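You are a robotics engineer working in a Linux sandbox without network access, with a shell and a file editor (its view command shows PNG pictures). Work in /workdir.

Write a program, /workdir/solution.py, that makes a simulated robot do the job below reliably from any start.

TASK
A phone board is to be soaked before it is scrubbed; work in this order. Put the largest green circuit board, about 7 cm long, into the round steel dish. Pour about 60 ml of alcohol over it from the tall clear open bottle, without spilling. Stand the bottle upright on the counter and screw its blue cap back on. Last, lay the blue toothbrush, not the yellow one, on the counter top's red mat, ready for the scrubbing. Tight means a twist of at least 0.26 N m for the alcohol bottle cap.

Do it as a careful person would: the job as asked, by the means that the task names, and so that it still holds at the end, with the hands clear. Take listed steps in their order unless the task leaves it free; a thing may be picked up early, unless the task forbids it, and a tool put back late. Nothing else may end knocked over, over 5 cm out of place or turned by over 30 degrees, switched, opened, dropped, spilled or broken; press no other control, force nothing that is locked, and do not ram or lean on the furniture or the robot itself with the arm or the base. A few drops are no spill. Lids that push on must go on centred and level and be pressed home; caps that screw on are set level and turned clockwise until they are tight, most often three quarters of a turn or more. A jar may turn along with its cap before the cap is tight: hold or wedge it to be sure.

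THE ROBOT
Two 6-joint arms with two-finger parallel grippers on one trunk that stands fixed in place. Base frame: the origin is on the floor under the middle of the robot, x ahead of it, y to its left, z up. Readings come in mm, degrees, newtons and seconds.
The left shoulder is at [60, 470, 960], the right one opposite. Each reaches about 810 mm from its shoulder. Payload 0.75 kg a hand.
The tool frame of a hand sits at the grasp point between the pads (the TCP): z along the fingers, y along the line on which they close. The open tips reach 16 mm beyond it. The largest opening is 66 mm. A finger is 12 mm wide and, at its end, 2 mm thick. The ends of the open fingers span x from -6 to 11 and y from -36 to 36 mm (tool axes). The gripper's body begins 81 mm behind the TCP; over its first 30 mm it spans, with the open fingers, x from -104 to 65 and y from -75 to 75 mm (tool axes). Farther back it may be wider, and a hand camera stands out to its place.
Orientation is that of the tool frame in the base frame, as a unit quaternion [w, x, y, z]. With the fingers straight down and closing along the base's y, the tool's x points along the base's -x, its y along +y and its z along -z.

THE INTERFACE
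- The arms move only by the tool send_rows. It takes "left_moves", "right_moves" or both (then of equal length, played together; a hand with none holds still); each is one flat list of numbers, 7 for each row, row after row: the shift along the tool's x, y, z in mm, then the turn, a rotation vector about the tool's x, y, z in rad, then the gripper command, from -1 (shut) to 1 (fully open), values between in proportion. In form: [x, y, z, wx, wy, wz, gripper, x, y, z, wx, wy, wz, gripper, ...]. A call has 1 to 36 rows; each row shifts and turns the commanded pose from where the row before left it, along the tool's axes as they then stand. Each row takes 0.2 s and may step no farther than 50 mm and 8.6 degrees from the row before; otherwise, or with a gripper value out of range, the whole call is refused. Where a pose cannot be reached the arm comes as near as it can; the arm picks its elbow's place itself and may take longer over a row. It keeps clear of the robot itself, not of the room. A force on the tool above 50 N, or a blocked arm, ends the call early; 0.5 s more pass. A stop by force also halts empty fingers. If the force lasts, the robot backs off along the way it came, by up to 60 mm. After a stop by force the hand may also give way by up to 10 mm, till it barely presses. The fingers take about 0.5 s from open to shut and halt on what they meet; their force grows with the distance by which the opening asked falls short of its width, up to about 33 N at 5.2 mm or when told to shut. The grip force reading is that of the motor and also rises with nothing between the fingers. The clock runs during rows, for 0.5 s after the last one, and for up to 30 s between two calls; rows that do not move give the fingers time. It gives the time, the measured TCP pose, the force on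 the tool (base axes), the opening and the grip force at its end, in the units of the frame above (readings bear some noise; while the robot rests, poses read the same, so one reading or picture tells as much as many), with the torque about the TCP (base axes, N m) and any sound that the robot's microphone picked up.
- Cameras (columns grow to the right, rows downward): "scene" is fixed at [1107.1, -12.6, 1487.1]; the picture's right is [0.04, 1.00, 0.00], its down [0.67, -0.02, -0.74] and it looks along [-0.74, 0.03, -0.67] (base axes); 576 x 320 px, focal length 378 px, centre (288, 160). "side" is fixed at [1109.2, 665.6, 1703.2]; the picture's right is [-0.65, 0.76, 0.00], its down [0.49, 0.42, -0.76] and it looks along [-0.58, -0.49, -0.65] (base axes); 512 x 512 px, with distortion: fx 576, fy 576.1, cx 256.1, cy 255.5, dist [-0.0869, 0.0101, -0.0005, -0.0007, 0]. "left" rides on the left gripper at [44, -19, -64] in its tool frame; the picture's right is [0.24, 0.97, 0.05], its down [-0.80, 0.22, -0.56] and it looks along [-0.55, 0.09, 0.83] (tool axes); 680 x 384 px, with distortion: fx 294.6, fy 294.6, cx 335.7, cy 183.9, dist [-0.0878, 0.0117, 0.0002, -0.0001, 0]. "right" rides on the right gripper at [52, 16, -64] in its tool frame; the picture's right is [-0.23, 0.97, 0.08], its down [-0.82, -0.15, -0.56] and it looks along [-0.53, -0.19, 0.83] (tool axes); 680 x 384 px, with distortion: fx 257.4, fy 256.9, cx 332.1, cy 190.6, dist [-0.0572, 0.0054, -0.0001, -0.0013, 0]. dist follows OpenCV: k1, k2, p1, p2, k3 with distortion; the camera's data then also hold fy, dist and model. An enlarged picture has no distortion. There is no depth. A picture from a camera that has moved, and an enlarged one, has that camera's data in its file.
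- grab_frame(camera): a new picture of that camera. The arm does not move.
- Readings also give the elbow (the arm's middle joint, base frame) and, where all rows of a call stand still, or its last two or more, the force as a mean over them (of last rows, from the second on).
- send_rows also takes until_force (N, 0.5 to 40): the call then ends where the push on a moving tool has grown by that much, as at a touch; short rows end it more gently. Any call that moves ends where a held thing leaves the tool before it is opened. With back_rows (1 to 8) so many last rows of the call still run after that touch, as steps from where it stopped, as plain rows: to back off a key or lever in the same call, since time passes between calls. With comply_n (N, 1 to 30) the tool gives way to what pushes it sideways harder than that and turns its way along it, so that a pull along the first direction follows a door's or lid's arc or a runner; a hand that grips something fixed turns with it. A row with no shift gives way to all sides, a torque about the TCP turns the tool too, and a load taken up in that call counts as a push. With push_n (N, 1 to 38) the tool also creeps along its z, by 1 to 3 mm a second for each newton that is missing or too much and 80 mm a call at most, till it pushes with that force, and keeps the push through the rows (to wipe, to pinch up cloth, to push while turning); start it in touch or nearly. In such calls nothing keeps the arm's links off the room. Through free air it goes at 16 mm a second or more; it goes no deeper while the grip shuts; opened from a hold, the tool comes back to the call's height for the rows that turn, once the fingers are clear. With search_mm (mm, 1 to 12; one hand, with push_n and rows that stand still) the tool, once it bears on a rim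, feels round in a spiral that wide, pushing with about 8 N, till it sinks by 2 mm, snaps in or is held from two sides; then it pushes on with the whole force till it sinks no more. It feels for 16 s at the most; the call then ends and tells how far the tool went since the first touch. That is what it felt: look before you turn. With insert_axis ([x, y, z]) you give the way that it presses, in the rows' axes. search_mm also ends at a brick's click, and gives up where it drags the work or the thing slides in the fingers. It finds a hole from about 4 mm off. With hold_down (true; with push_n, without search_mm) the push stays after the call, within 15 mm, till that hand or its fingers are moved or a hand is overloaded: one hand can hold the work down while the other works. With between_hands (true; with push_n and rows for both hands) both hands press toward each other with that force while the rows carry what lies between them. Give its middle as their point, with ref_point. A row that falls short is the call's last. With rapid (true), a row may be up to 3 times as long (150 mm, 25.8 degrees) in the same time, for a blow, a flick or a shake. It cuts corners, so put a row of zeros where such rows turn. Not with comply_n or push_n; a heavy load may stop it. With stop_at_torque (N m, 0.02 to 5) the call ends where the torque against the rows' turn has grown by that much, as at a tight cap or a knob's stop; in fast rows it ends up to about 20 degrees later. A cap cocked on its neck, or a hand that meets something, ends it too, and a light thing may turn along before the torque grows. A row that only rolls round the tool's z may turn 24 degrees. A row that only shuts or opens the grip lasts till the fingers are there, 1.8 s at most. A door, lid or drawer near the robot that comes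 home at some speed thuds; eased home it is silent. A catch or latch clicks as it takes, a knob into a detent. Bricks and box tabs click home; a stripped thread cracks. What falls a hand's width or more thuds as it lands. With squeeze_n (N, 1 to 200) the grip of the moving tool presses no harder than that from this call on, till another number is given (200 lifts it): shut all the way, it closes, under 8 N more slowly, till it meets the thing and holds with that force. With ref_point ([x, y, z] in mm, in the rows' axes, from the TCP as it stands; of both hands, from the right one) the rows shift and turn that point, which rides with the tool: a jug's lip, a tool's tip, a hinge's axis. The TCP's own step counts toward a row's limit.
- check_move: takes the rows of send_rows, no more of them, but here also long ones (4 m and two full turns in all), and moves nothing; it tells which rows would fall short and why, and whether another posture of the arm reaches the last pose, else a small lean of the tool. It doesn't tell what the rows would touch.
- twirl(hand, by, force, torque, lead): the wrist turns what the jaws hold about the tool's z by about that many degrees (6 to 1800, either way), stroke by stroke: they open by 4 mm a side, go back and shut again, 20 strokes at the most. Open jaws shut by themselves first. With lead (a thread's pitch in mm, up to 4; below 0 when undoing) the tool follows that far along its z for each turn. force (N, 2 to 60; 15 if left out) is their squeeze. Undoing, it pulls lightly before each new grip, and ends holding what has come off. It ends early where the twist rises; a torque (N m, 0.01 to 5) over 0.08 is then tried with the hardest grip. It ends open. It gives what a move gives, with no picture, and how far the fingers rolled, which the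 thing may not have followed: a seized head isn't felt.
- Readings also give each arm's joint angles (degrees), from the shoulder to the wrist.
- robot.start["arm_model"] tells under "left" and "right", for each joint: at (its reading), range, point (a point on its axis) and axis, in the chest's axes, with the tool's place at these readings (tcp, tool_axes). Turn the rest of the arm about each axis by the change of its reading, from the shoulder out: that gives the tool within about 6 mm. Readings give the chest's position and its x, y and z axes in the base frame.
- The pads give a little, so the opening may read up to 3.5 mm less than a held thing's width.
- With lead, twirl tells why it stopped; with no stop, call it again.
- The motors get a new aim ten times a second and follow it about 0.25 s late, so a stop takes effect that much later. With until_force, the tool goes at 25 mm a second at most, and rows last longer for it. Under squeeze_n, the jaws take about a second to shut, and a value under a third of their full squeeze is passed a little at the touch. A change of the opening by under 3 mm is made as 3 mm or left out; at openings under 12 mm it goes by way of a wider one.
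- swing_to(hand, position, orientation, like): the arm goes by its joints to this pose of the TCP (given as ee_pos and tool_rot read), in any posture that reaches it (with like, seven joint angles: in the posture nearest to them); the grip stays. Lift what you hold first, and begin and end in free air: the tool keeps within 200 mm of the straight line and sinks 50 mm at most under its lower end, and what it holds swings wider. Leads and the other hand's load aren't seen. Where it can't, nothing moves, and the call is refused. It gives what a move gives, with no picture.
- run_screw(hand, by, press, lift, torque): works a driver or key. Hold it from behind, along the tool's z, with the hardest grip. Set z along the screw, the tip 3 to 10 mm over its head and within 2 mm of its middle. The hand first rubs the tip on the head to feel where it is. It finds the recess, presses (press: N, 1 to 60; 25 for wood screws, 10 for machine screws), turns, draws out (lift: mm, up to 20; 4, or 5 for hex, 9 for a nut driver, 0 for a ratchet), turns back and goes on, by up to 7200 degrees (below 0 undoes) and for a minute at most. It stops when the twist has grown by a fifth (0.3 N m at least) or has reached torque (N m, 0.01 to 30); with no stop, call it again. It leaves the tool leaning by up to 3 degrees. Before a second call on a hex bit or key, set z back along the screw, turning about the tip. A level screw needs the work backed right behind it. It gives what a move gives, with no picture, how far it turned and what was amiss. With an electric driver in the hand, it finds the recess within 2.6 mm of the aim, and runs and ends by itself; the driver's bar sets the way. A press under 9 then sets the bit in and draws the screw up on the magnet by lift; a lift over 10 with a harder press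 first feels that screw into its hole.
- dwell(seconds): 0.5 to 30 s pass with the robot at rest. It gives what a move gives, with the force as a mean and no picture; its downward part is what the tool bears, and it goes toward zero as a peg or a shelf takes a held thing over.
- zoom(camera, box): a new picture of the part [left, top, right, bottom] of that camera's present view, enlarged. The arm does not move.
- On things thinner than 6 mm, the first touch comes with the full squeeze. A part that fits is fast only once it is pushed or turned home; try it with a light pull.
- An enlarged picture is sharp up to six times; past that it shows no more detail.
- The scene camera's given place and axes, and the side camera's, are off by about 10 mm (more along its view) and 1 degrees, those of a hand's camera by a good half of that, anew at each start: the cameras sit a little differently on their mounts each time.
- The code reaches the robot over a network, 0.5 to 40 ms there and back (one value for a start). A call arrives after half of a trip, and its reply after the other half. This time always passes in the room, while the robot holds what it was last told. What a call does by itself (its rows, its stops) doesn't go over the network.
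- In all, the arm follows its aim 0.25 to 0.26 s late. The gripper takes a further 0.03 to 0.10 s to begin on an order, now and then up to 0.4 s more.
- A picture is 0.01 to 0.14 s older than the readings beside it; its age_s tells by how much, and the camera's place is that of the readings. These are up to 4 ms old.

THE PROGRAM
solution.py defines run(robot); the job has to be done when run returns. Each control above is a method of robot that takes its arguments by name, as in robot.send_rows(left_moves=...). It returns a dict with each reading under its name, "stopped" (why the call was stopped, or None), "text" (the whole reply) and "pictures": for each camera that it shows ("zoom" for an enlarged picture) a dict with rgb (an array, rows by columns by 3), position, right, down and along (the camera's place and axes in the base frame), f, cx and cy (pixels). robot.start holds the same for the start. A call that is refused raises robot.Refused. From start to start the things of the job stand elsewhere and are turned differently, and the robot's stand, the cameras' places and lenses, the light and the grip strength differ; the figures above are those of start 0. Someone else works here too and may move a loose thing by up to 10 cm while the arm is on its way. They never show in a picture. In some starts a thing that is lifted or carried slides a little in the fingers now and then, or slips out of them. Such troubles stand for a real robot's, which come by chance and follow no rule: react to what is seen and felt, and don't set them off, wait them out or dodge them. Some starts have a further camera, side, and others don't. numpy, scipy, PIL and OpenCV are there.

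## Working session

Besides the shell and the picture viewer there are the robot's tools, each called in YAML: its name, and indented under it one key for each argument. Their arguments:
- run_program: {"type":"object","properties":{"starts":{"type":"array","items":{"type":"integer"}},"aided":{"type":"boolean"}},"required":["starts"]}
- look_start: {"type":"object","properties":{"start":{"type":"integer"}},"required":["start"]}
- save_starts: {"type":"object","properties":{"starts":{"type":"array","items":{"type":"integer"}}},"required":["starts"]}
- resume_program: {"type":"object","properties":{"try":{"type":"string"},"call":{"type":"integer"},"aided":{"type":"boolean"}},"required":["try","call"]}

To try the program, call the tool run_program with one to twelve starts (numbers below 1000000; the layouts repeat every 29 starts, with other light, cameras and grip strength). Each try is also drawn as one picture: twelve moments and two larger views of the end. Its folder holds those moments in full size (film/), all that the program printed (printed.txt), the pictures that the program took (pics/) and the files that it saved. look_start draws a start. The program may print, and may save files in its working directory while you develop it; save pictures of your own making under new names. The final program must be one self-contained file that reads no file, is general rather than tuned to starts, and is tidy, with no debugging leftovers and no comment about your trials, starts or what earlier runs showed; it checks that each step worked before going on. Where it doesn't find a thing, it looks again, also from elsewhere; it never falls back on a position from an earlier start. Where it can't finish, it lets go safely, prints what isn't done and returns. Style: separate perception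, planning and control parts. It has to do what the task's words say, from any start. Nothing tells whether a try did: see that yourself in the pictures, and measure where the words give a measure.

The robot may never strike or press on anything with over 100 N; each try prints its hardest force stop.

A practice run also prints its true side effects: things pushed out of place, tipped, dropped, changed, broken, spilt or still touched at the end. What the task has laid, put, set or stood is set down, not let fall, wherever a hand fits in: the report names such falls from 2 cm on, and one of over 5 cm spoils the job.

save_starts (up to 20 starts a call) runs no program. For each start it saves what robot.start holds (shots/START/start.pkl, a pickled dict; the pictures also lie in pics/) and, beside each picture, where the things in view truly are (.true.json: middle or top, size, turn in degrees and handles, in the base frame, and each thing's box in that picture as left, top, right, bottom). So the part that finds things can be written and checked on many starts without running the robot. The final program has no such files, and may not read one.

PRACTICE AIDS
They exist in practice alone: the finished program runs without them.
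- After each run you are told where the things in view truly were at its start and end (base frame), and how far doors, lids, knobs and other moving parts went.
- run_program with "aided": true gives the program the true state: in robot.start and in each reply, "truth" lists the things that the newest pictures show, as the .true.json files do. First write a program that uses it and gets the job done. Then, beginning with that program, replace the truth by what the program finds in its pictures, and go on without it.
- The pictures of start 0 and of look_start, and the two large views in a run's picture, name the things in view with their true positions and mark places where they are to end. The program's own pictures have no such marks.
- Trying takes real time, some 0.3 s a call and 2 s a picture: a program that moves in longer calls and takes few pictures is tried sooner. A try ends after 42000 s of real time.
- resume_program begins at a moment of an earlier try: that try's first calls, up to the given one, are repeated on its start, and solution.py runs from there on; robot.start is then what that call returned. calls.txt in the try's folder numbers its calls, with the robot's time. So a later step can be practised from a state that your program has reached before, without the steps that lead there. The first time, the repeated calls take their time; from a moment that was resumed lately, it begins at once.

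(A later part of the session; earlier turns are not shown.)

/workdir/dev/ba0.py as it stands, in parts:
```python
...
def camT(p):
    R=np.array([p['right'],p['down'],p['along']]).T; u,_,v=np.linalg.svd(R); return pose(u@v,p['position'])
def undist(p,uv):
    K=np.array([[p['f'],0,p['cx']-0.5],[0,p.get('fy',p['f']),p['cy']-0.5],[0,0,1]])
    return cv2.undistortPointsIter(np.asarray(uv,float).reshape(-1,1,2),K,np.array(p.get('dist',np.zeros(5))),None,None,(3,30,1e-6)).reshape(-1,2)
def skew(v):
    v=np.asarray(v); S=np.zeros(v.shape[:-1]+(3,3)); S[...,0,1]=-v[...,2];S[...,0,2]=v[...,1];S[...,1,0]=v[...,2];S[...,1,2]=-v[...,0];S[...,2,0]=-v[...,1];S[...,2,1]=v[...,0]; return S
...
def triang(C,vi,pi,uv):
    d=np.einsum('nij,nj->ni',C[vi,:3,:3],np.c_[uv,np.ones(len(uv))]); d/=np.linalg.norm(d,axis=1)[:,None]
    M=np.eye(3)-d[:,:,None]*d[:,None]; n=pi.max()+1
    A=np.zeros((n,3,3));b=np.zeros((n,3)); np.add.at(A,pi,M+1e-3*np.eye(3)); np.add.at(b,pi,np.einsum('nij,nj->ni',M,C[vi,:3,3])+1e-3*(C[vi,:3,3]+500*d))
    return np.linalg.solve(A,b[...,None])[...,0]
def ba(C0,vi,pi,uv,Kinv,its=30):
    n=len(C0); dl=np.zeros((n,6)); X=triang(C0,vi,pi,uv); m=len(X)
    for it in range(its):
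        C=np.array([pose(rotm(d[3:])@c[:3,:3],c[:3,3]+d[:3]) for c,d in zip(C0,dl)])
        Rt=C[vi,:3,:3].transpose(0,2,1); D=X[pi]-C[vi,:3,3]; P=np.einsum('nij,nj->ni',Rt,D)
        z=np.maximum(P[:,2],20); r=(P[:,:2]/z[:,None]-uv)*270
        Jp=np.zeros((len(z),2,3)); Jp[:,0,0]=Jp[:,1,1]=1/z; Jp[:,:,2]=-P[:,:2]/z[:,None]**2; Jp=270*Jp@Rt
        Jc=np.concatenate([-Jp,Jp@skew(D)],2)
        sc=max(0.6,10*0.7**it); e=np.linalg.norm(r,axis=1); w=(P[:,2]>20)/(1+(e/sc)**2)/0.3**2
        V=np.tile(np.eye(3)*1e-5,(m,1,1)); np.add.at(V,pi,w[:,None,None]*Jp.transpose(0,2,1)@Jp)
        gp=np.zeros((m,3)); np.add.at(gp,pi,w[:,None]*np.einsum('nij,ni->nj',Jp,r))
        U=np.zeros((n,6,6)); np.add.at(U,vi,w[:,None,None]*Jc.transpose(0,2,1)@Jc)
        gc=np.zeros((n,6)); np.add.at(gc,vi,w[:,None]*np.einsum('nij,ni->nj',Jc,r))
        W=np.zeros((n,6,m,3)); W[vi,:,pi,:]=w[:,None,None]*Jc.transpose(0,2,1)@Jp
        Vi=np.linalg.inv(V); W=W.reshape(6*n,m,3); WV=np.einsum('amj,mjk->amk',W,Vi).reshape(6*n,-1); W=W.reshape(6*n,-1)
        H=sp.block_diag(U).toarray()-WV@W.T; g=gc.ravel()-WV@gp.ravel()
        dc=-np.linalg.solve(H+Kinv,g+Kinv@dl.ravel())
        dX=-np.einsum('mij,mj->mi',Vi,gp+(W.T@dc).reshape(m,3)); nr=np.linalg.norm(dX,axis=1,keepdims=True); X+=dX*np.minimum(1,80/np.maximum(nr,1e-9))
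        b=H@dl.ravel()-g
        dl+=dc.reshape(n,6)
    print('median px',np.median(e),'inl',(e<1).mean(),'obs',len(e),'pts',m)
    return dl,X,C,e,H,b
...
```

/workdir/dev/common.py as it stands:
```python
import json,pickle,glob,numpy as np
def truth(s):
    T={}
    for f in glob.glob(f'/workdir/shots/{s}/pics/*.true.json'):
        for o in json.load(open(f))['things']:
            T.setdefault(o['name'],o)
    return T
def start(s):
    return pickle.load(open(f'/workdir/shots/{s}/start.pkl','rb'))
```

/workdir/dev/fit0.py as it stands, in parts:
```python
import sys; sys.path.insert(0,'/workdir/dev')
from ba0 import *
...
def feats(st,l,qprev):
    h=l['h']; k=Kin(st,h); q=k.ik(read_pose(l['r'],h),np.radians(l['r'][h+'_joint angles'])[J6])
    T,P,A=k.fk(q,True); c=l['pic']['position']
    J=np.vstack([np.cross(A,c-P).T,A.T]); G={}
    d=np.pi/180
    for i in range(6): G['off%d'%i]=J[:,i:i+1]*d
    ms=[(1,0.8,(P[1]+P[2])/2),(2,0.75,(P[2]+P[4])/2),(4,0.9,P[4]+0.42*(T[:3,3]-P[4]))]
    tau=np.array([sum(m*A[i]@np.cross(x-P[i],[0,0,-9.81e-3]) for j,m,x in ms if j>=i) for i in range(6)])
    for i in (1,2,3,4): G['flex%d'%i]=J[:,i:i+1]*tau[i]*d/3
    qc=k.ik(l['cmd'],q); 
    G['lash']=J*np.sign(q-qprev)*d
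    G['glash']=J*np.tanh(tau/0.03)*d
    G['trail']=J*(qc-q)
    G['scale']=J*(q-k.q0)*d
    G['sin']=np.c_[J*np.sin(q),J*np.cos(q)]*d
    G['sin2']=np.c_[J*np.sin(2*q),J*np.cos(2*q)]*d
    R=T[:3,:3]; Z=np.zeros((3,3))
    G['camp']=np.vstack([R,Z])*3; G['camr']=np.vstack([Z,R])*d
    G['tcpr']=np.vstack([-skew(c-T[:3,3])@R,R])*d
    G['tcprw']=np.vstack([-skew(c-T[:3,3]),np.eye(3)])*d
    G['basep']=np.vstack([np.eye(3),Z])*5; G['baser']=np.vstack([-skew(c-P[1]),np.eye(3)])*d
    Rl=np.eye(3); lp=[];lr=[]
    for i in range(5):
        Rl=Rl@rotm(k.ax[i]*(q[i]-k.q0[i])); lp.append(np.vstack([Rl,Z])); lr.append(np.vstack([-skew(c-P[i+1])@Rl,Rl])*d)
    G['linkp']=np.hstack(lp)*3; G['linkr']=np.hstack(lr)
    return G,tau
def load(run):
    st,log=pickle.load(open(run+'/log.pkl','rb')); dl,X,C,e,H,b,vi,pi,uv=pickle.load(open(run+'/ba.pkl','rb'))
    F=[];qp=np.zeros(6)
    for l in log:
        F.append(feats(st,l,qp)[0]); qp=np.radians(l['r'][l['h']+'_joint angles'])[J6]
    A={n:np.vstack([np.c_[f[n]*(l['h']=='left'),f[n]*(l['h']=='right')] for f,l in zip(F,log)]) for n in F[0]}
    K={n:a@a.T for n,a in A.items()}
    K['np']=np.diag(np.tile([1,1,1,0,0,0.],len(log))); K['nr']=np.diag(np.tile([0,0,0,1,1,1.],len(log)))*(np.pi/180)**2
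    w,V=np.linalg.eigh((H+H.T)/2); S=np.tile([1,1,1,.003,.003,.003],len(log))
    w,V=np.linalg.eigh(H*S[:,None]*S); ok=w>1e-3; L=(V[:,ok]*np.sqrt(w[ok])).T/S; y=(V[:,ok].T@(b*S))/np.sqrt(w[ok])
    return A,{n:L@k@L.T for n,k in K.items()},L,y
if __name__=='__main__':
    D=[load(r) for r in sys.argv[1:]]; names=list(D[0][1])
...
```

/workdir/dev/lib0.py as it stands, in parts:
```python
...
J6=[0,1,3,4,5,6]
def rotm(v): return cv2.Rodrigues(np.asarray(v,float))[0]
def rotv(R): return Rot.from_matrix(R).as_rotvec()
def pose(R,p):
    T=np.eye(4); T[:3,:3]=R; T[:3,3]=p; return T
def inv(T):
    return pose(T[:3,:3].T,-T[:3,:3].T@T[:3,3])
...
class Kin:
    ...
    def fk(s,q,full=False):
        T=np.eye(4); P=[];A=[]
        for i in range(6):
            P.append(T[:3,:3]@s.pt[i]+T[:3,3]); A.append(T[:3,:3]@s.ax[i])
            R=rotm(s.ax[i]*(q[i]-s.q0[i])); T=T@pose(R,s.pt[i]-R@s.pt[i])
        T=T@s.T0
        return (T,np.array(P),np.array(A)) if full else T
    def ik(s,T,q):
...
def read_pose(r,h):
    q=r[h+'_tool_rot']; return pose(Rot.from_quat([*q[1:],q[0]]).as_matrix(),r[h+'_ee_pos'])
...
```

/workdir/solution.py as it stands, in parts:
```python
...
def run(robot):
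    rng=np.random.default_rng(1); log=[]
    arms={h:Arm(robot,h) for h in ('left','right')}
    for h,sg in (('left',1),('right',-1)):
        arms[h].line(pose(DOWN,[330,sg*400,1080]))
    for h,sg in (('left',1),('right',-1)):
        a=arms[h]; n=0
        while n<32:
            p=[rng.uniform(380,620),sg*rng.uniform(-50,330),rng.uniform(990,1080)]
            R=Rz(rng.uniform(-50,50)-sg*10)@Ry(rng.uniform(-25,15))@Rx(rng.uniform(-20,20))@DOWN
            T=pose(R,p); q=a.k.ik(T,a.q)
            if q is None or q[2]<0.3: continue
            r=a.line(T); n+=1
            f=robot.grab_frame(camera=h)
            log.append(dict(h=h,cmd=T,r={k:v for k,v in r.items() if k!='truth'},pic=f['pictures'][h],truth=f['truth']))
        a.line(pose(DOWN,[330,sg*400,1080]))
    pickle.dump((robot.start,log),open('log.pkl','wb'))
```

View /workdir/tmp/m.png

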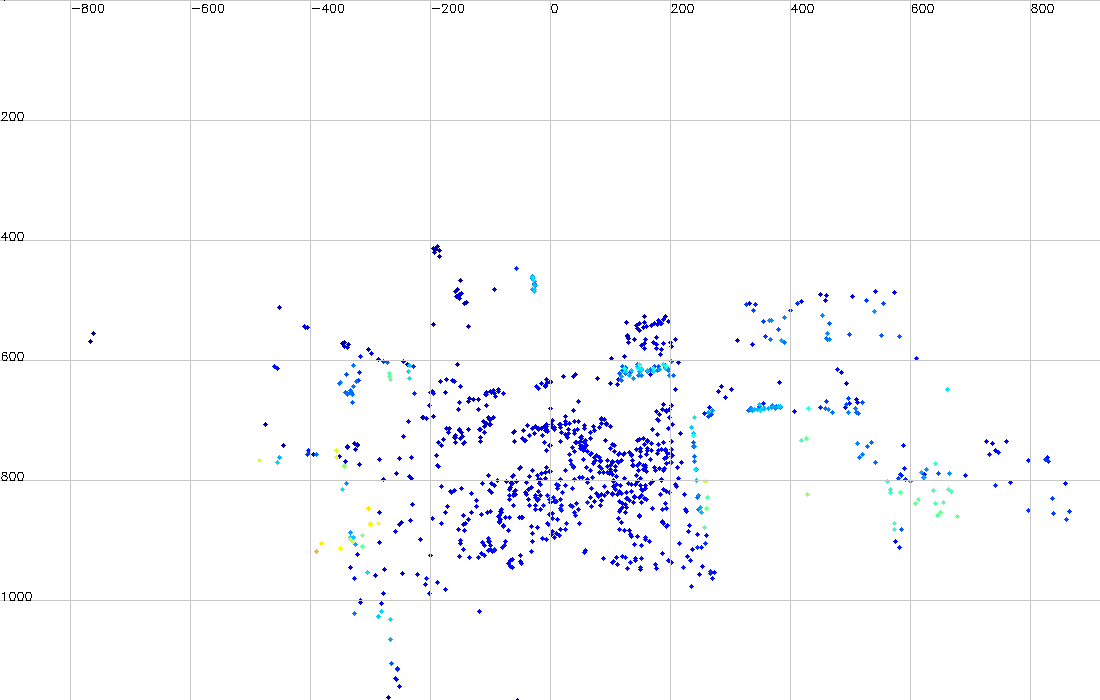

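```bash
cd /workdir && cat > dev/ba1.py <<'EOF'
import sys; sys.path.insert(0,'/workdir/dev')
from fit0 import *
from scipy.optimize import least_squares
def torques(T,P,A):
    ms=[(1,0.8,(P[1]+P[2])/2),(2,0.75,(P[2]+P[4])/2),(4,0.9,P[4]+0.42*(T[:3,3]-P[4]))]
    return np.array([sum(m*A[i]@np.cross(x-P[i],[0,0,-9.81e-3]) for j,m,x in ms if j>=i) for i in range(6)])
def run(runname,SIG,sub=None):
    st,log=pickle.load(open(runname+'/log.pkl','rb')); dl,X,C,e,H,b,vi,pi,uv=pickle.load(open(runname+'/ba.pkl','rb'))
    ok=e<1.5; ok&=np.bincount(pi,ok)[pi]>=3; vi,pi,uv=vi[ok],pi[ok],uv[ok]; u,pi=np.unique(pi,return_inverse=True); X=X[u]
    K={h:Kin(st,h) for h in ('left','right')}
    M={h:inv(K[h].T0)@camT(st['pictures'][h]) for h in K}
    Q=[K[l['h']].ik(camT(l['pic'])@inv(M[l['h']]),np.radians(l['r'][l['h']+'_joint angles'])[J6]) for l in log]
    TA=[torques(*K[l['h']].fk(q,True)) for l,q in zip(log,Q)]
    sig=np.array(SIG); N=len(sig); hi=np.array([l['h']=='right' for l in log])*1; d=np.pi/180
    def cam(i,t):
        h=log[i]['h']; k=K[h]; R=rotm(t[21:24]*d)
        return pose(R,t[18:21]+k.pt[1]-R@k.pt[1])@k.fk(Q[i]+(t[:6]+t[6:12]*TA[i])*d)@M[h]@pose(rotm(t[15:18]*d),t[12:15])
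    th=np.zeros((2,N)); n=len(log); m=len(X)
    A=np.zeros((n,6,2,N))
    for i in range(n):
        c0=cam(i,th[0])
        for j in range(24):
            t=np.zeros(N); t[j]=.01; c=cam(i,t); A[i,:,hi[i],j]=np.r_[c[:3,3]-c0[:3,3],rotv(c[:3,:3]@c0[:3,:3].T)]*100
    A=A.reshape(n,6,2*N); Pi=np.diag(np.tile(1/sig**2,2))
    S=np.array([1,1,1,300,300,300.]); AA=(A*S[:,None]).reshape(-1,2*N); th=np.linalg.solve(AA.T@AA/25+Pi,AA.T@(dl*S).ravel()/25).reshape(2,N)
    X=triang(np.array([cam(i,th[hi[i]]) for i in range(n)]),vi,pi,uv)
    for it in range(14):
        C=np.array([cam(i,th[hi[i]]) for i in range(n)])
        Rt=C[vi,:3,:3].transpose(0,2,1); D=X[pi]-C[vi,:3,3]; P=np.einsum('nij,nj->ni',Rt,D); t=th[hi[vi]]
        z=np.maximum(P[:,2],20); r=(P[:,:2]/z[:,None]-uv)*270+uv*2.7*t[:,24:25]+t[:,25:27]
        Jp=np.zeros((len(z),2,3)); Jp[:,0,0]=Jp[:,1,1]=1/z; Jp[:,:,2]=-P[:,:2]/z[:,None]**2; Jp=270*Jp@Rt
        Jc=np.concatenate([-Jp,Jp@skew(D)],2)@A[vi]; ar=np.arange(len(z)); o=hi[vi]*N
        Jc[ar,:,o+24]=uv*2.7; Jc[ar,0,o+25]=1; Jc[ar,1,o+26]=1
        sc=max(0.6,8*0.6**it); e=np.linalg.norm(r,axis=1); w=(P[:,2]>20)/(1+(e/sc)**2)/0.45**2
        V=np.tile(np.eye(3)*1e-6,(m,1,1)); np.add.at(V,pi,w[:,None,None]*Jp.transpose(0,2,1)@Jp)
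        gp=np.zeros((m,3)); np.add.at(gp,pi,w[:,None]*np.einsum('nij,ni->nj',Jp,r))
        W=np.zeros((m,2*N,3)); np.add.at(W,pi,w[:,None,None]*Jc.transpose(0,2,1)@Jp)
        Jf=Jc.reshape(-1,2*N); wf=np.repeat(w,2); Vi=np.linalg.inv(V); WV=W@Vi
        H=Jf.T@(Jf*wf[:,None])-np.einsum('mik,mjk->ij',WV,W,optimize=True); g=Jf.T@(wf*r.ravel())-np.einsum('mik,mk->i',WV,gp)
        dc=-np.linalg.solve(H+Pi,g+Pi@th.ravel()); th+=dc.reshape(2,N)
        dX=-np.einsum('mij,mj->mi',Vi,gp+np.einsum('mik,i->mk',W,dc)); X+=dX*np.minimum(1,80/np.maximum(np.linalg.norm(dX,axis=1,keepdims=True),1e-9))
    sd=np.sqrt(np.diag(np.linalg.inv(H+Pi))).reshape(2,N)
    print(runname,'cost %.1f'%(np.log1p((e/.6)**2).sum()*.36/.45**2),'med %.3f'%np.median(e))
    for nm,s in (('off',slice(0,6)),('flex',slice(7,11)),('camp',slice(12,15)),('camr',slice(15,18)),('bp',slice(18,21)),('br',slice(21,24)),('intr',slice(24,27))):
        if sig[s].max()>.002: print('  ',nm,th[0,s],th[1,s],'+-',sd[1,s])
    # cap check
    T={o['name']:o for o in st['truth']}; c=np.array(T['alcohol bottle cap']['centre']); vs=[];us=[]
    for i,l in enumerate(log):
        p=l['pic']; P=inv(C[i])@np.r_[c,1]; 
        if P[2]<50: continue
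        px=cv2.projectPoints(P[None,:3],np.zeros(3),np.zeros(3),np.array([[p['f'],0,p['cx']],[0,p['fy'],p['cy']],[0,0,1]]),p['dist'])[0].ravel().astype(int)
        if not(20<px[0]<660 and 20<px[1]<364): continue
        im=p['rgb'].astype(int); nn,lab,stt,ce=cv2.connectedComponentsWithStats((im[...,2]>1.55*im[...,0]+8).astype(np.uint8)); k=lab[px[1],px[0]]
        if k and .6<stt[k,4]/(900*(p['f']/P[2])**2*np.linalg.norm(P[:3])/P[2])<1.1: vs.append(i); us.append(undist(p,ce[k])[0])
    vs=np.array(vs); us=np.array(us)
    def res(x): P=np.einsum('nji,nj->ni',C[vs,:3,:3],x-C[vs,:3,3]); return ((P[:,:2]/P[:,2:]-us)*270).ravel()
    print('   cap',len(vs),least_squares(res,c,loss='cauchy').x-c)
    good=np.bincount(pi,e<.7)>=5; print('   z hist from -4',np.histogram(X[good,2]-T['repair counter']['top'][2],np.arange(-4,14))[0])
    return th
if __name__=='__main__':
    z=1e-3
    for r in sys.argv[1:]:
        run(r,[1,1,1,3,3,3]+[z,.2,.2,.5,.5,z]+[4]*3+[.5]*3+[3]*3+[.5]*3+[1,2,2])
        run(r,[1,1,1,3,3,3]+[z,.2,.2,.5,.5,z]+[4]*3+[.5]*3+[z]*3+[z]*3+[z,z,z])
EOF
time python3 dev/ba1.py runs/004_start0 runs/004_start3
```

```text
runs/004_start0 cost 11665.6 med 0.323
   off [-0.14  0.15 -0.19  0.67  0.02  1.46] [-0.83 -0.09 -0.23  2.73 -0.41 -3.78] +- [0.48 0.06 0.06 0.01 0.01 0.49]
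   flex [-0.    0.07 -0.02 -0.03] [ 0.01  0.06  0.06 -0.02] +- [0.   0.01 0.02 0.03]
   camp [-2.61 -1.04  3.12] [-2.63 -2.68 -4.32] +- [0.47 0.13 0.18]
   camr [0.19 0.14 0.08] [-0.01 -0.34 -0.31] +- [0.04 0.27 0.4 ]
   bp [ 1.55  1.13 -0.48] [-1.55 -1.15  0.5 ] +- [2.8  2.11 2.64]
   br [-0.1  -0.53  0.03] [ 0.1  -0.34 -0.21] +- [0.19 0.27 0.45]
   intr [ 0.05 -0.22  0.21] [ 0.05 -0.06  0.01] +- [0.03 0.05 0.07]
   cap 24 [ 1.6  -0.5   3.65]
   z hist from -4 [ 1  1  1  0  2  5 15 37 32 27 19 32 54 56 60 40 44]
runs/004_start0 cost 11842.6 med 0.329
   off [-0.39 -0.23  0.08  0.65  0.01  1.46] [-0.87 -0.32 -0.05  2.74 -0.36 -3.8 ] +- [0.01 0.04 0.06 0.   0.01 0.49]
   flex [ 0.01  0.03 -0.04  0.01] [ 0.02  0.03 -0.01 -0.1 ] +- [0.   0.01 0.02 0.02]
   camp [-2.19 -1.36  3.36] [-2.88 -2.15 -4.77] +- [0.46 0.09 0.11]
   camr [0.21 0.14 0.07] [-0.   -0.32 -0.29] +- [0.04 0.27 0.4 ]
   cap 24 [0.86 0.98 2.32]
   z hist from -4 [ 1  3  1  4 18 46 38 43 51 70 61 41 35 33 19 22 19]
runs/004_start3 cost 13421.5 med 0.342
   off [-0.63  0.4   0.34  2.92  1.55  1.69] [-0.49 -0.21  0.59  2.12  1.53 -0.42] +- [0.48 0.07 0.09 0.01 0.02 0.49]
   flex [ 0.   -0.06  0.08  0.06] [ 0.02 -0.16  0.1   0.13] +- [0.   0.02 0.03 0.04]
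   camp [-0.93 -0.64 11.87] [2.27 3.96 6.61] +- [0.4  0.2  0.27]
   camr [0.47 0.34 0.18] [-0.29 -0.26 -0.24] +- [0.02 0.31 0.38]
   bp [ 0.59  2.33 -0.31] [-0.65 -2.34  0.34] +- [2.75 2.12 2.62]
   br [-0.36 -0.02  0.16] [ 0.06  0.51 -0.12] +- [0.19 0.28 0.45]
   intr [-0.11 -0.09 -0.32] [ 0.04  0.17 -0.14] +- [0.04 0.07 0.11]
   cap 4 [-8.13 -0.02 -0.7 ]
   z hist from -4 [40 78 67 53 43 37 25 27 21 19 21 13 12  3  4  6  3]
runs/004_start3 cost 13801.8 med 0.349
   off [-1.01 -0.23  0.84  2.91  1.58  1.7 ] [-0.61 -0.27  0.85  2.14  1.51 -0.43] +- [0.01 0.06 0.09 0.01 0.02 0.49]
   flex [ 0.01 -0.15 -0.13  0.  ] [ 0.02 -0.2   0.17  0.19] +- [0.   0.02 0.02 0.03]
   camp [-0.62 -0.29 10.59] [1.95 4.36 7.  ] +- [0.39 0.14 0.15]
   camr [0.38 0.32 0.17] [-0.25 -0.27 -0.24] +- [0.01 0.31 0.38]
   cap 3 [-6.2   1.34  1.75]
   z hist from -4 [ 4  5 10 12 29 52 87 56 53 38 25 30 26 16 30 13 12]
real	0m4.692s
user	0m7.696s
sys	0m0.356s
```

```bash
cd /workdir && cat > dev/fing.py <<'EOF'
import sys; sys.path.insert(0,'/workdir/dev')
from ba0 import *
ims=[]
for run in ('runs/004_start0','runs/004_start3'):
    st,log=pickle.load(open(run+'/log.pkl','rb'))
    for h in ('left','right'):
        g=np.array([e['pic']['rgb'] for e in log if e['h']==h]); im=np.percentile(g,75,axis=0)
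        im=(255*(im/255)**.6).astype(np.uint8)[:,:,::-1].copy()
        p=st['pictures'][h]; M=inv(camT(p))@read_pose(st,h)
        P=np.array([[x,s*33,z] for s in (1,-1) for x in (-6,6) for z in (16,0,-20)]+[[0,0,0]],float)@M[:3,:3].T+M[:3,3]
        px=cv2.projectPoints(P,np.zeros(3),np.zeros(3),np.array([[p['f'],0,p['cx']-.5],[0,p['fy'],p['cy']-.5],[0,0,1]]),p['dist'])[0][:,0]
        for u in px: cv2.circle(im,(int(round(u[0])),int(round(u[1]))),2,(0,0,255),-1)
        ims.append(im)
cv2.imwrite('tmp/m.png',np.vstack([np.hstack(ims[:2]),np.hstack(ims[2:])]))
EOF
python3 dev/fing.py
```

```text
(no output)
```

View /workdir/tmp/m.png

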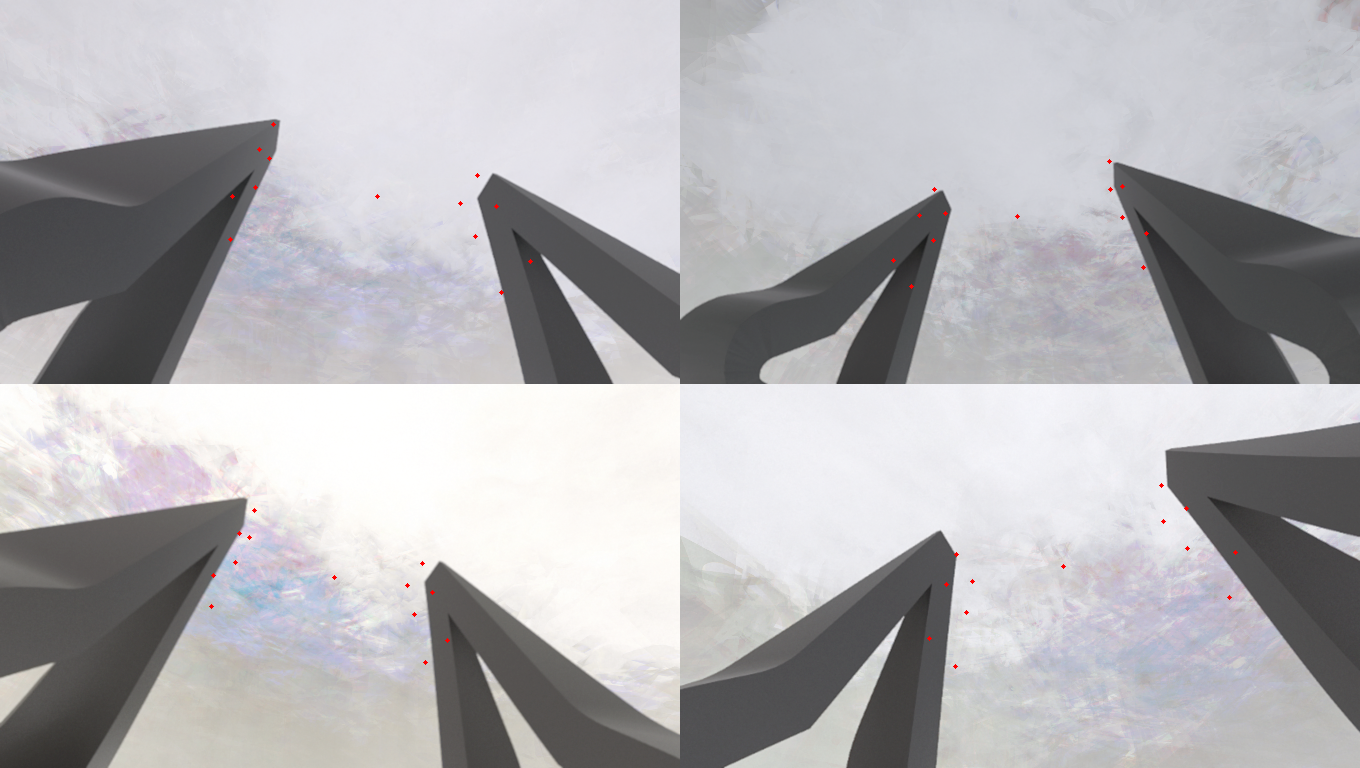

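```bash
cd /workdir && cat > dev/fing2.py <<'EOF'
import sys; sys.path.insert(0,'/workdir/dev')
from ba1 import *
from scipy.ndimage import map_coordinates
import io,contextlib
def corners(g):
    m=(g<0.5*np.percentile(g,70)).astype(np.uint8); cs=sorted(cv2.findContours(m,cv2.RETR_EXTERNAL,cv2.CHAIN_APPROX_NONE)[0],key=cv2.contourArea)[-2:]
    out=[]
    for c in sorted(cs,key=lambda c:c[:,0,0].mean()):
        P=cv2.approxPolyDP(c,2.5,True)[:,0].astype(float); n=len(P)
        L=np.linalg.norm(np.roll(P,-1,0)-P,axis=1); i=min((j for j in range(n) if 12<L[j]<60),key=lambda j:np.linalg.norm(P[j]-[340,120]))
        lines=[];far=[]
        for a,b,lo,hi in ((P[i],P[i-1],8,90),(P[i],P[(i+1)%n],4,L[i]-4),(P[(i+1)%n],P[(i+2)%n],8,90)):
            t=(b-a)/np.linalg.norm(b-a); nn=np.array([-t[1],t[0]]); s=np.arange(lo,hi); o=np.arange(-5,5.01,.25)
            S=a+s[:,None,None]*t+o[None,:,None]*nn; v=map_coordinates(g,[S[...,1],S[...,0]],order=1); w=np.gradient(v,axis=1)**2
            E=a+s[:,None]*t+((w*o).sum(1)/w.sum(1))[:,None]*nn; vx,vy,x0,y0=cv2.fitLine(E.astype(np.float32),cv2.DIST_HUBER,0,.01,.01).ravel()
            lines.append(np.cross([x0,y0,1],[x0+vx,y0+vy,1.])); far.append(E[-3:].mean(0))
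        C=[np.cross(lines[0],lines[1]),np.cross(lines[1],lines[2])]; C=[c[:2]/c[2] for c in C]; F=[far[0],far[2]]
        if C[0][1]>C[1][1]: C=C[::-1];F=F[::-1]
        out.append(C+F)
    return np.array(out)
z=1e-3
for rn in ('runs/004_start0','runs/004_start3'):
    st,log=pickle.load(open(rn+'/log.pkl','rb'))
    with contextlib.redirect_stdout(io.StringIO()): th=run(rn,[1,1,1,3,3,3]+[z,.2,.2,.5,.5,z]+[6]*3+[.5]*3+[3]*3+[.5]*3+[z,z,z])
    for t,h in zip(th,('left','right')):
        g=np.percentile(np.array([e['pic']['rgb'].mean(2) for e in log if e['h']==h]),75,axis=0)
        p=st['pictures'][h]; M=inv(Kin(st,h).T0)@camT(p)@pose(rotm(np.radians(t[15:18])),t[12:15])
        for s,c in zip((-1,1),corners(g)):
            d=np.c_[undist(p,c),np.ones(4)]@M[:3,:3].T; P=M[:3,3]+d*((s*33-M[1,3])/d[:,1])[:,None]
            print(rn[-6:],h,s,P[:,[0,2]].ravel())
EOF
python3 dev/fing2.py
```

```text
start0 left -1 [  9.81  14.24  -0.91  15.11  29.46 -37.91  -0.74 -19.62]
start0 left 1 [  8.56  16.58  -1.53  16.49  17.7  -14.33  -8.83 -12.97]
start0 right -1 [ 10.11  14.37  13.05   6.44 -35.91   9.4   26.37 -30.23]
start0 right 1 [  8.8   18.23  -2.11  18.09  32.57 -35.42  -3.7  -19.97]
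start3 left -1 [  9.96  15.06  -0.6   15.91  28.98 -31.14  -2.81 -17.97]
start3 left 1 [  5.99  16.37  -1.64  16.29  28.27 -13.72  -8.56 -14.26]
start3 right -1 [  7.36  14.93  -0.52  14.89  30.12  -6.32  -7.01 -15.68]
start3 right 1 [  8.68  17.31  -1.8   17.71  18.72 -16.76  -7.27 -11.78]
```

```bash
cd /workdir && df -h . | tail -1 && cat > dev/fr2.py <<'EOF'
import sys; sys.path.insert(0,'/workdir/dev')
from fit0 import *
for run in ('runs/004_start0','runs/004_start3'):
    st,log=pickle.load(open(run+'/log.pkl','rb'))
    for h in ('left','right'):
        k=Kin(st,h); E=[];TA=[];Q=[]
        for l in log:
            if l['h']!=h: continue
            q=k.ik(read_pose(l['r'],h),np.radians(l['r'][h+'_joint angles'])[J6]); E.append(k.ik(l['cmd'],q)-q); Q.append(q)
            T,P,A=k.fk(q,True); TA.append(np.cross(A,T[:3,3]-P)@l['r'][h+'_ft_force']/1000+A@l['r'][h+'_wrist_torque'])
        E=np.degrees(E);TA=np.array(TA); S=np.degrees(np.diff(Q,axis=0))
        print(run,h)
        for j in range(6):
            a=np.polyfit(TA[:,j],E[:,j],1); print('  ',j,'deg/Nm,off',a,'res %.2f of %.2f'%(np.std(E[:,j]-np.polyval(a,TA[:,j])),E[:,j].std()),'tau up',np.percentile(TA[1:][S[:,j]>8,j],[10,50,90]),'down',np.percentile(TA[1:][S[:,j]<-8,j],[10,50,90]))
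st,log=pickle.load(open('runs/004_start0/log.pkl','rb'))
C=np.array([camT(st['pictures'][c]) for c in ('scene','side')])
print(triang(C,np.array([0,1]),np.array([0,0]),np.vstack([undist(st['pictures']['scene'],[66,104]),undist(st['pictures']['side'],[134,146])])))
EOF
python3 dev/fr2.py
```

```text
/dev/vda        252G  1.7G   80G   3% /
runs/004_start0 left
   0 deg/Nm,off [-0.02  0.35] res 0.20 of 0.20 tau up [-1.93 -1.14  0.95] down [-0.49  0.2   0.63]
   1 deg/Nm,off [ 0.39 -0.44] res 0.79 of 0.95 tau up [1.45 2.07 3.2 ] down [-0.39 -0.02  0.53]
   2 deg/Nm,off [-0.06 -0.32] res 0.62 of 0.68 tau up [-4.97 -4.66 -2.25] down [4.87 5.49 6.09]
   3 deg/Nm,off [-0.19 -0.51] res 0.29 of 0.29 tau up [-0.2  -0.    0.17] down [-0.16  0.07  0.31]
   4 deg/Nm,off [0.   0.15] res 0.47 of 0.47 tau up [1.39 3.84 5.18] down [-3.42 -2.95  3.5 ]
   5 deg/Nm,off [-4.46  0.12] res 0.33 of 0.39 tau up [-0.08 -0.03 -0.  ] down [-0.02  0.01  0.04]
runs/004_start0 right
   0 deg/Nm,off [-0.07 -0.06] res 0.18 of 0.20 tau up [-1.43 -0.39  0.87] down [-0.88  0.29  0.95]
   1 deg/Nm,off [ 0.19 -0.65] res 0.84 of 0.94 tau up [-0.65  2.56  2.79] down [-1.61 -1.1  -0.24]
   2 deg/Nm,off [-0.06  0.52] res 1.10 of 1.15 tau up [-6.1  -5.46  2.42] down [-3.41  3.72  6.87]
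   3 deg/Nm,off [-0.2  -0.25] res 0.24 of 0.25 tau up [-0.44  0.15  0.33] down [-0.31  0.03  0.38]
   4 deg/Nm,off [ 0.   -0.33] res 0.63 of 0.63 tau up [-2.49  3.74  5.21] down [-4.29 -0.19  3.9 ]
   5 deg/Nm,off [-3.19 -0.11] res 0.25 of 0.29 tau up [-0.08 -0.04  0.  ] down [-0.01  0.01  0.04]
runs/004_start3 left
   0 deg/Nm,off [-0.05  0.11] res 0.17 of 0.18 tau up [-1.69 -1.04  0.79] down [-0.39  0.18  0.65]
   1 deg/Nm,off [ 0.4  -0.71] res 0.87 of 1.05 tau up [2.03 2.24 3.5 ] down [-0.25  0.07  0.38]
   2 deg/Nm,off [-0.06 -0.1 ] res 0.51 of 0.59 tau up [-5.36 -5.12 -4.4 ] down [5.28 5.82 6.37]
   3 deg/Nm,off [-0.38 -0.37] res 0.24 of 0.25 tau up [-0.18  0.07  0.1 ] down [-0.25  0.16  0.26]
   4 deg/Nm,off [-0.01 -0.09] res 0.32 of 0.32 tau up [1.2  4.2  5.53] down [-3.73 -3.08  3.98]
   5 deg/Nm,off [-1.33 -0.05] res 0.31 of 0.31 tau up [-0.06 -0.02  0.03] down [-0.03  0.03  0.07]
runs/004_start3 right
   0 deg/Nm,off [-0.09  0.09] res 0.14 of 0.17 tau up [-1.58 -0.65  0.84] down [-0.58  0.02  1.  ]
   1 deg/Nm,off [ 0.19 -0.38] res 0.84 of 0.91 tau up [-1.77  2.29  2.92] down [-1.32 -0.57  0.81]
   2 deg/Nm,off [-0.04 -0.06] res 0.86 of 0.89 tau up [-6.2  -4.99  6.25] down [-2.96  6.01  6.58]
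   3 deg/Nm,off [-0.29 -0.47] res 0.28 of 0.29 tau up [-0.28 -0.05  0.4 ] down [-0.33 -0.01  0.37]
   4 deg/Nm,off [ 0.   -0.04] res 0.49 of 0.49 tau up [-2.15  4.2   5.14] down [-4.24  1.31  5.58]
   5 deg/Nm,off [-1.65 -0.1 ] res 0.31 of 0.32 tau up [-0.07 -0.03  0.  ] down [-0.01  0.02  0.06]
[[ 204.16 -586.75  874.01]]
```

```bash
cd /workdir && cat > dev/plat.py <<'EOF'
import sys; sys.path.insert(0,'/workdir/dev')
from ba0 import *
from common import *
from scipy.ndimage import map_coordinates
def proj(p,X):
    P=(X-p['position'])@np.array([p['right'],p['down'],p['along']]).T
    u=P[...,:2]/P[...,2:]; k=p.get('dist',np.zeros(5)); r2=(u**2).sum(-1,keepdims=True); u=u*(1+k[0]*r2+k[1]*r2**2)
    return u*p['f']+[p['cx']-.5,p['cy']-.5]
xs=np.arange(150,260,2.);zs=np.arange(760,920,2.)
S=np.zeros((len(zs),len(xs)))
ys=np.r_[np.linspace(-520,-330,12),np.linspace(330,520,12)]
G=np.stack(np.broadcast_arrays(xs[None,:,None],ys[None,None,:],zs[:,None,None]),-1)
def add(p):
    global S
    g=np.log(cv2.GaussianBlur(p['rgb'].mean(2),(0,0),1)+5); m=np.minimum(np.hypot(*np.gradient(g)),0.12)
    u=proj(p,G); S+=map_coordinates(m,[u[...,1],u[...,0]],order=1,cval=0.02).mean(2)
for s in range(40):
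    d=start(s)
    for c in ('scene','side','left','right'): add(d['pictures'][c])
im=cv2.applyColorMap(cv2.resize(((S-S.min())/(S.max()-S.min())*255).astype(np.uint8)[::-1],None,fx=6,fy=6,interpolation=0),cv2.COLORMAP_JET)
for x in range(160,260,20): cv2.putText(im,'|%d'%x,((x-150)*3,475),0,.4,(255,255,255))
for z in range(780,920,20): cv2.putText(im,'_%d'%z,(0,(919-z)*3),0,.4,(255,255,255))
cv2.imwrite('tmp/m.png',im)
EOF
python3 dev/plat.py
```

```text
(no output)
```

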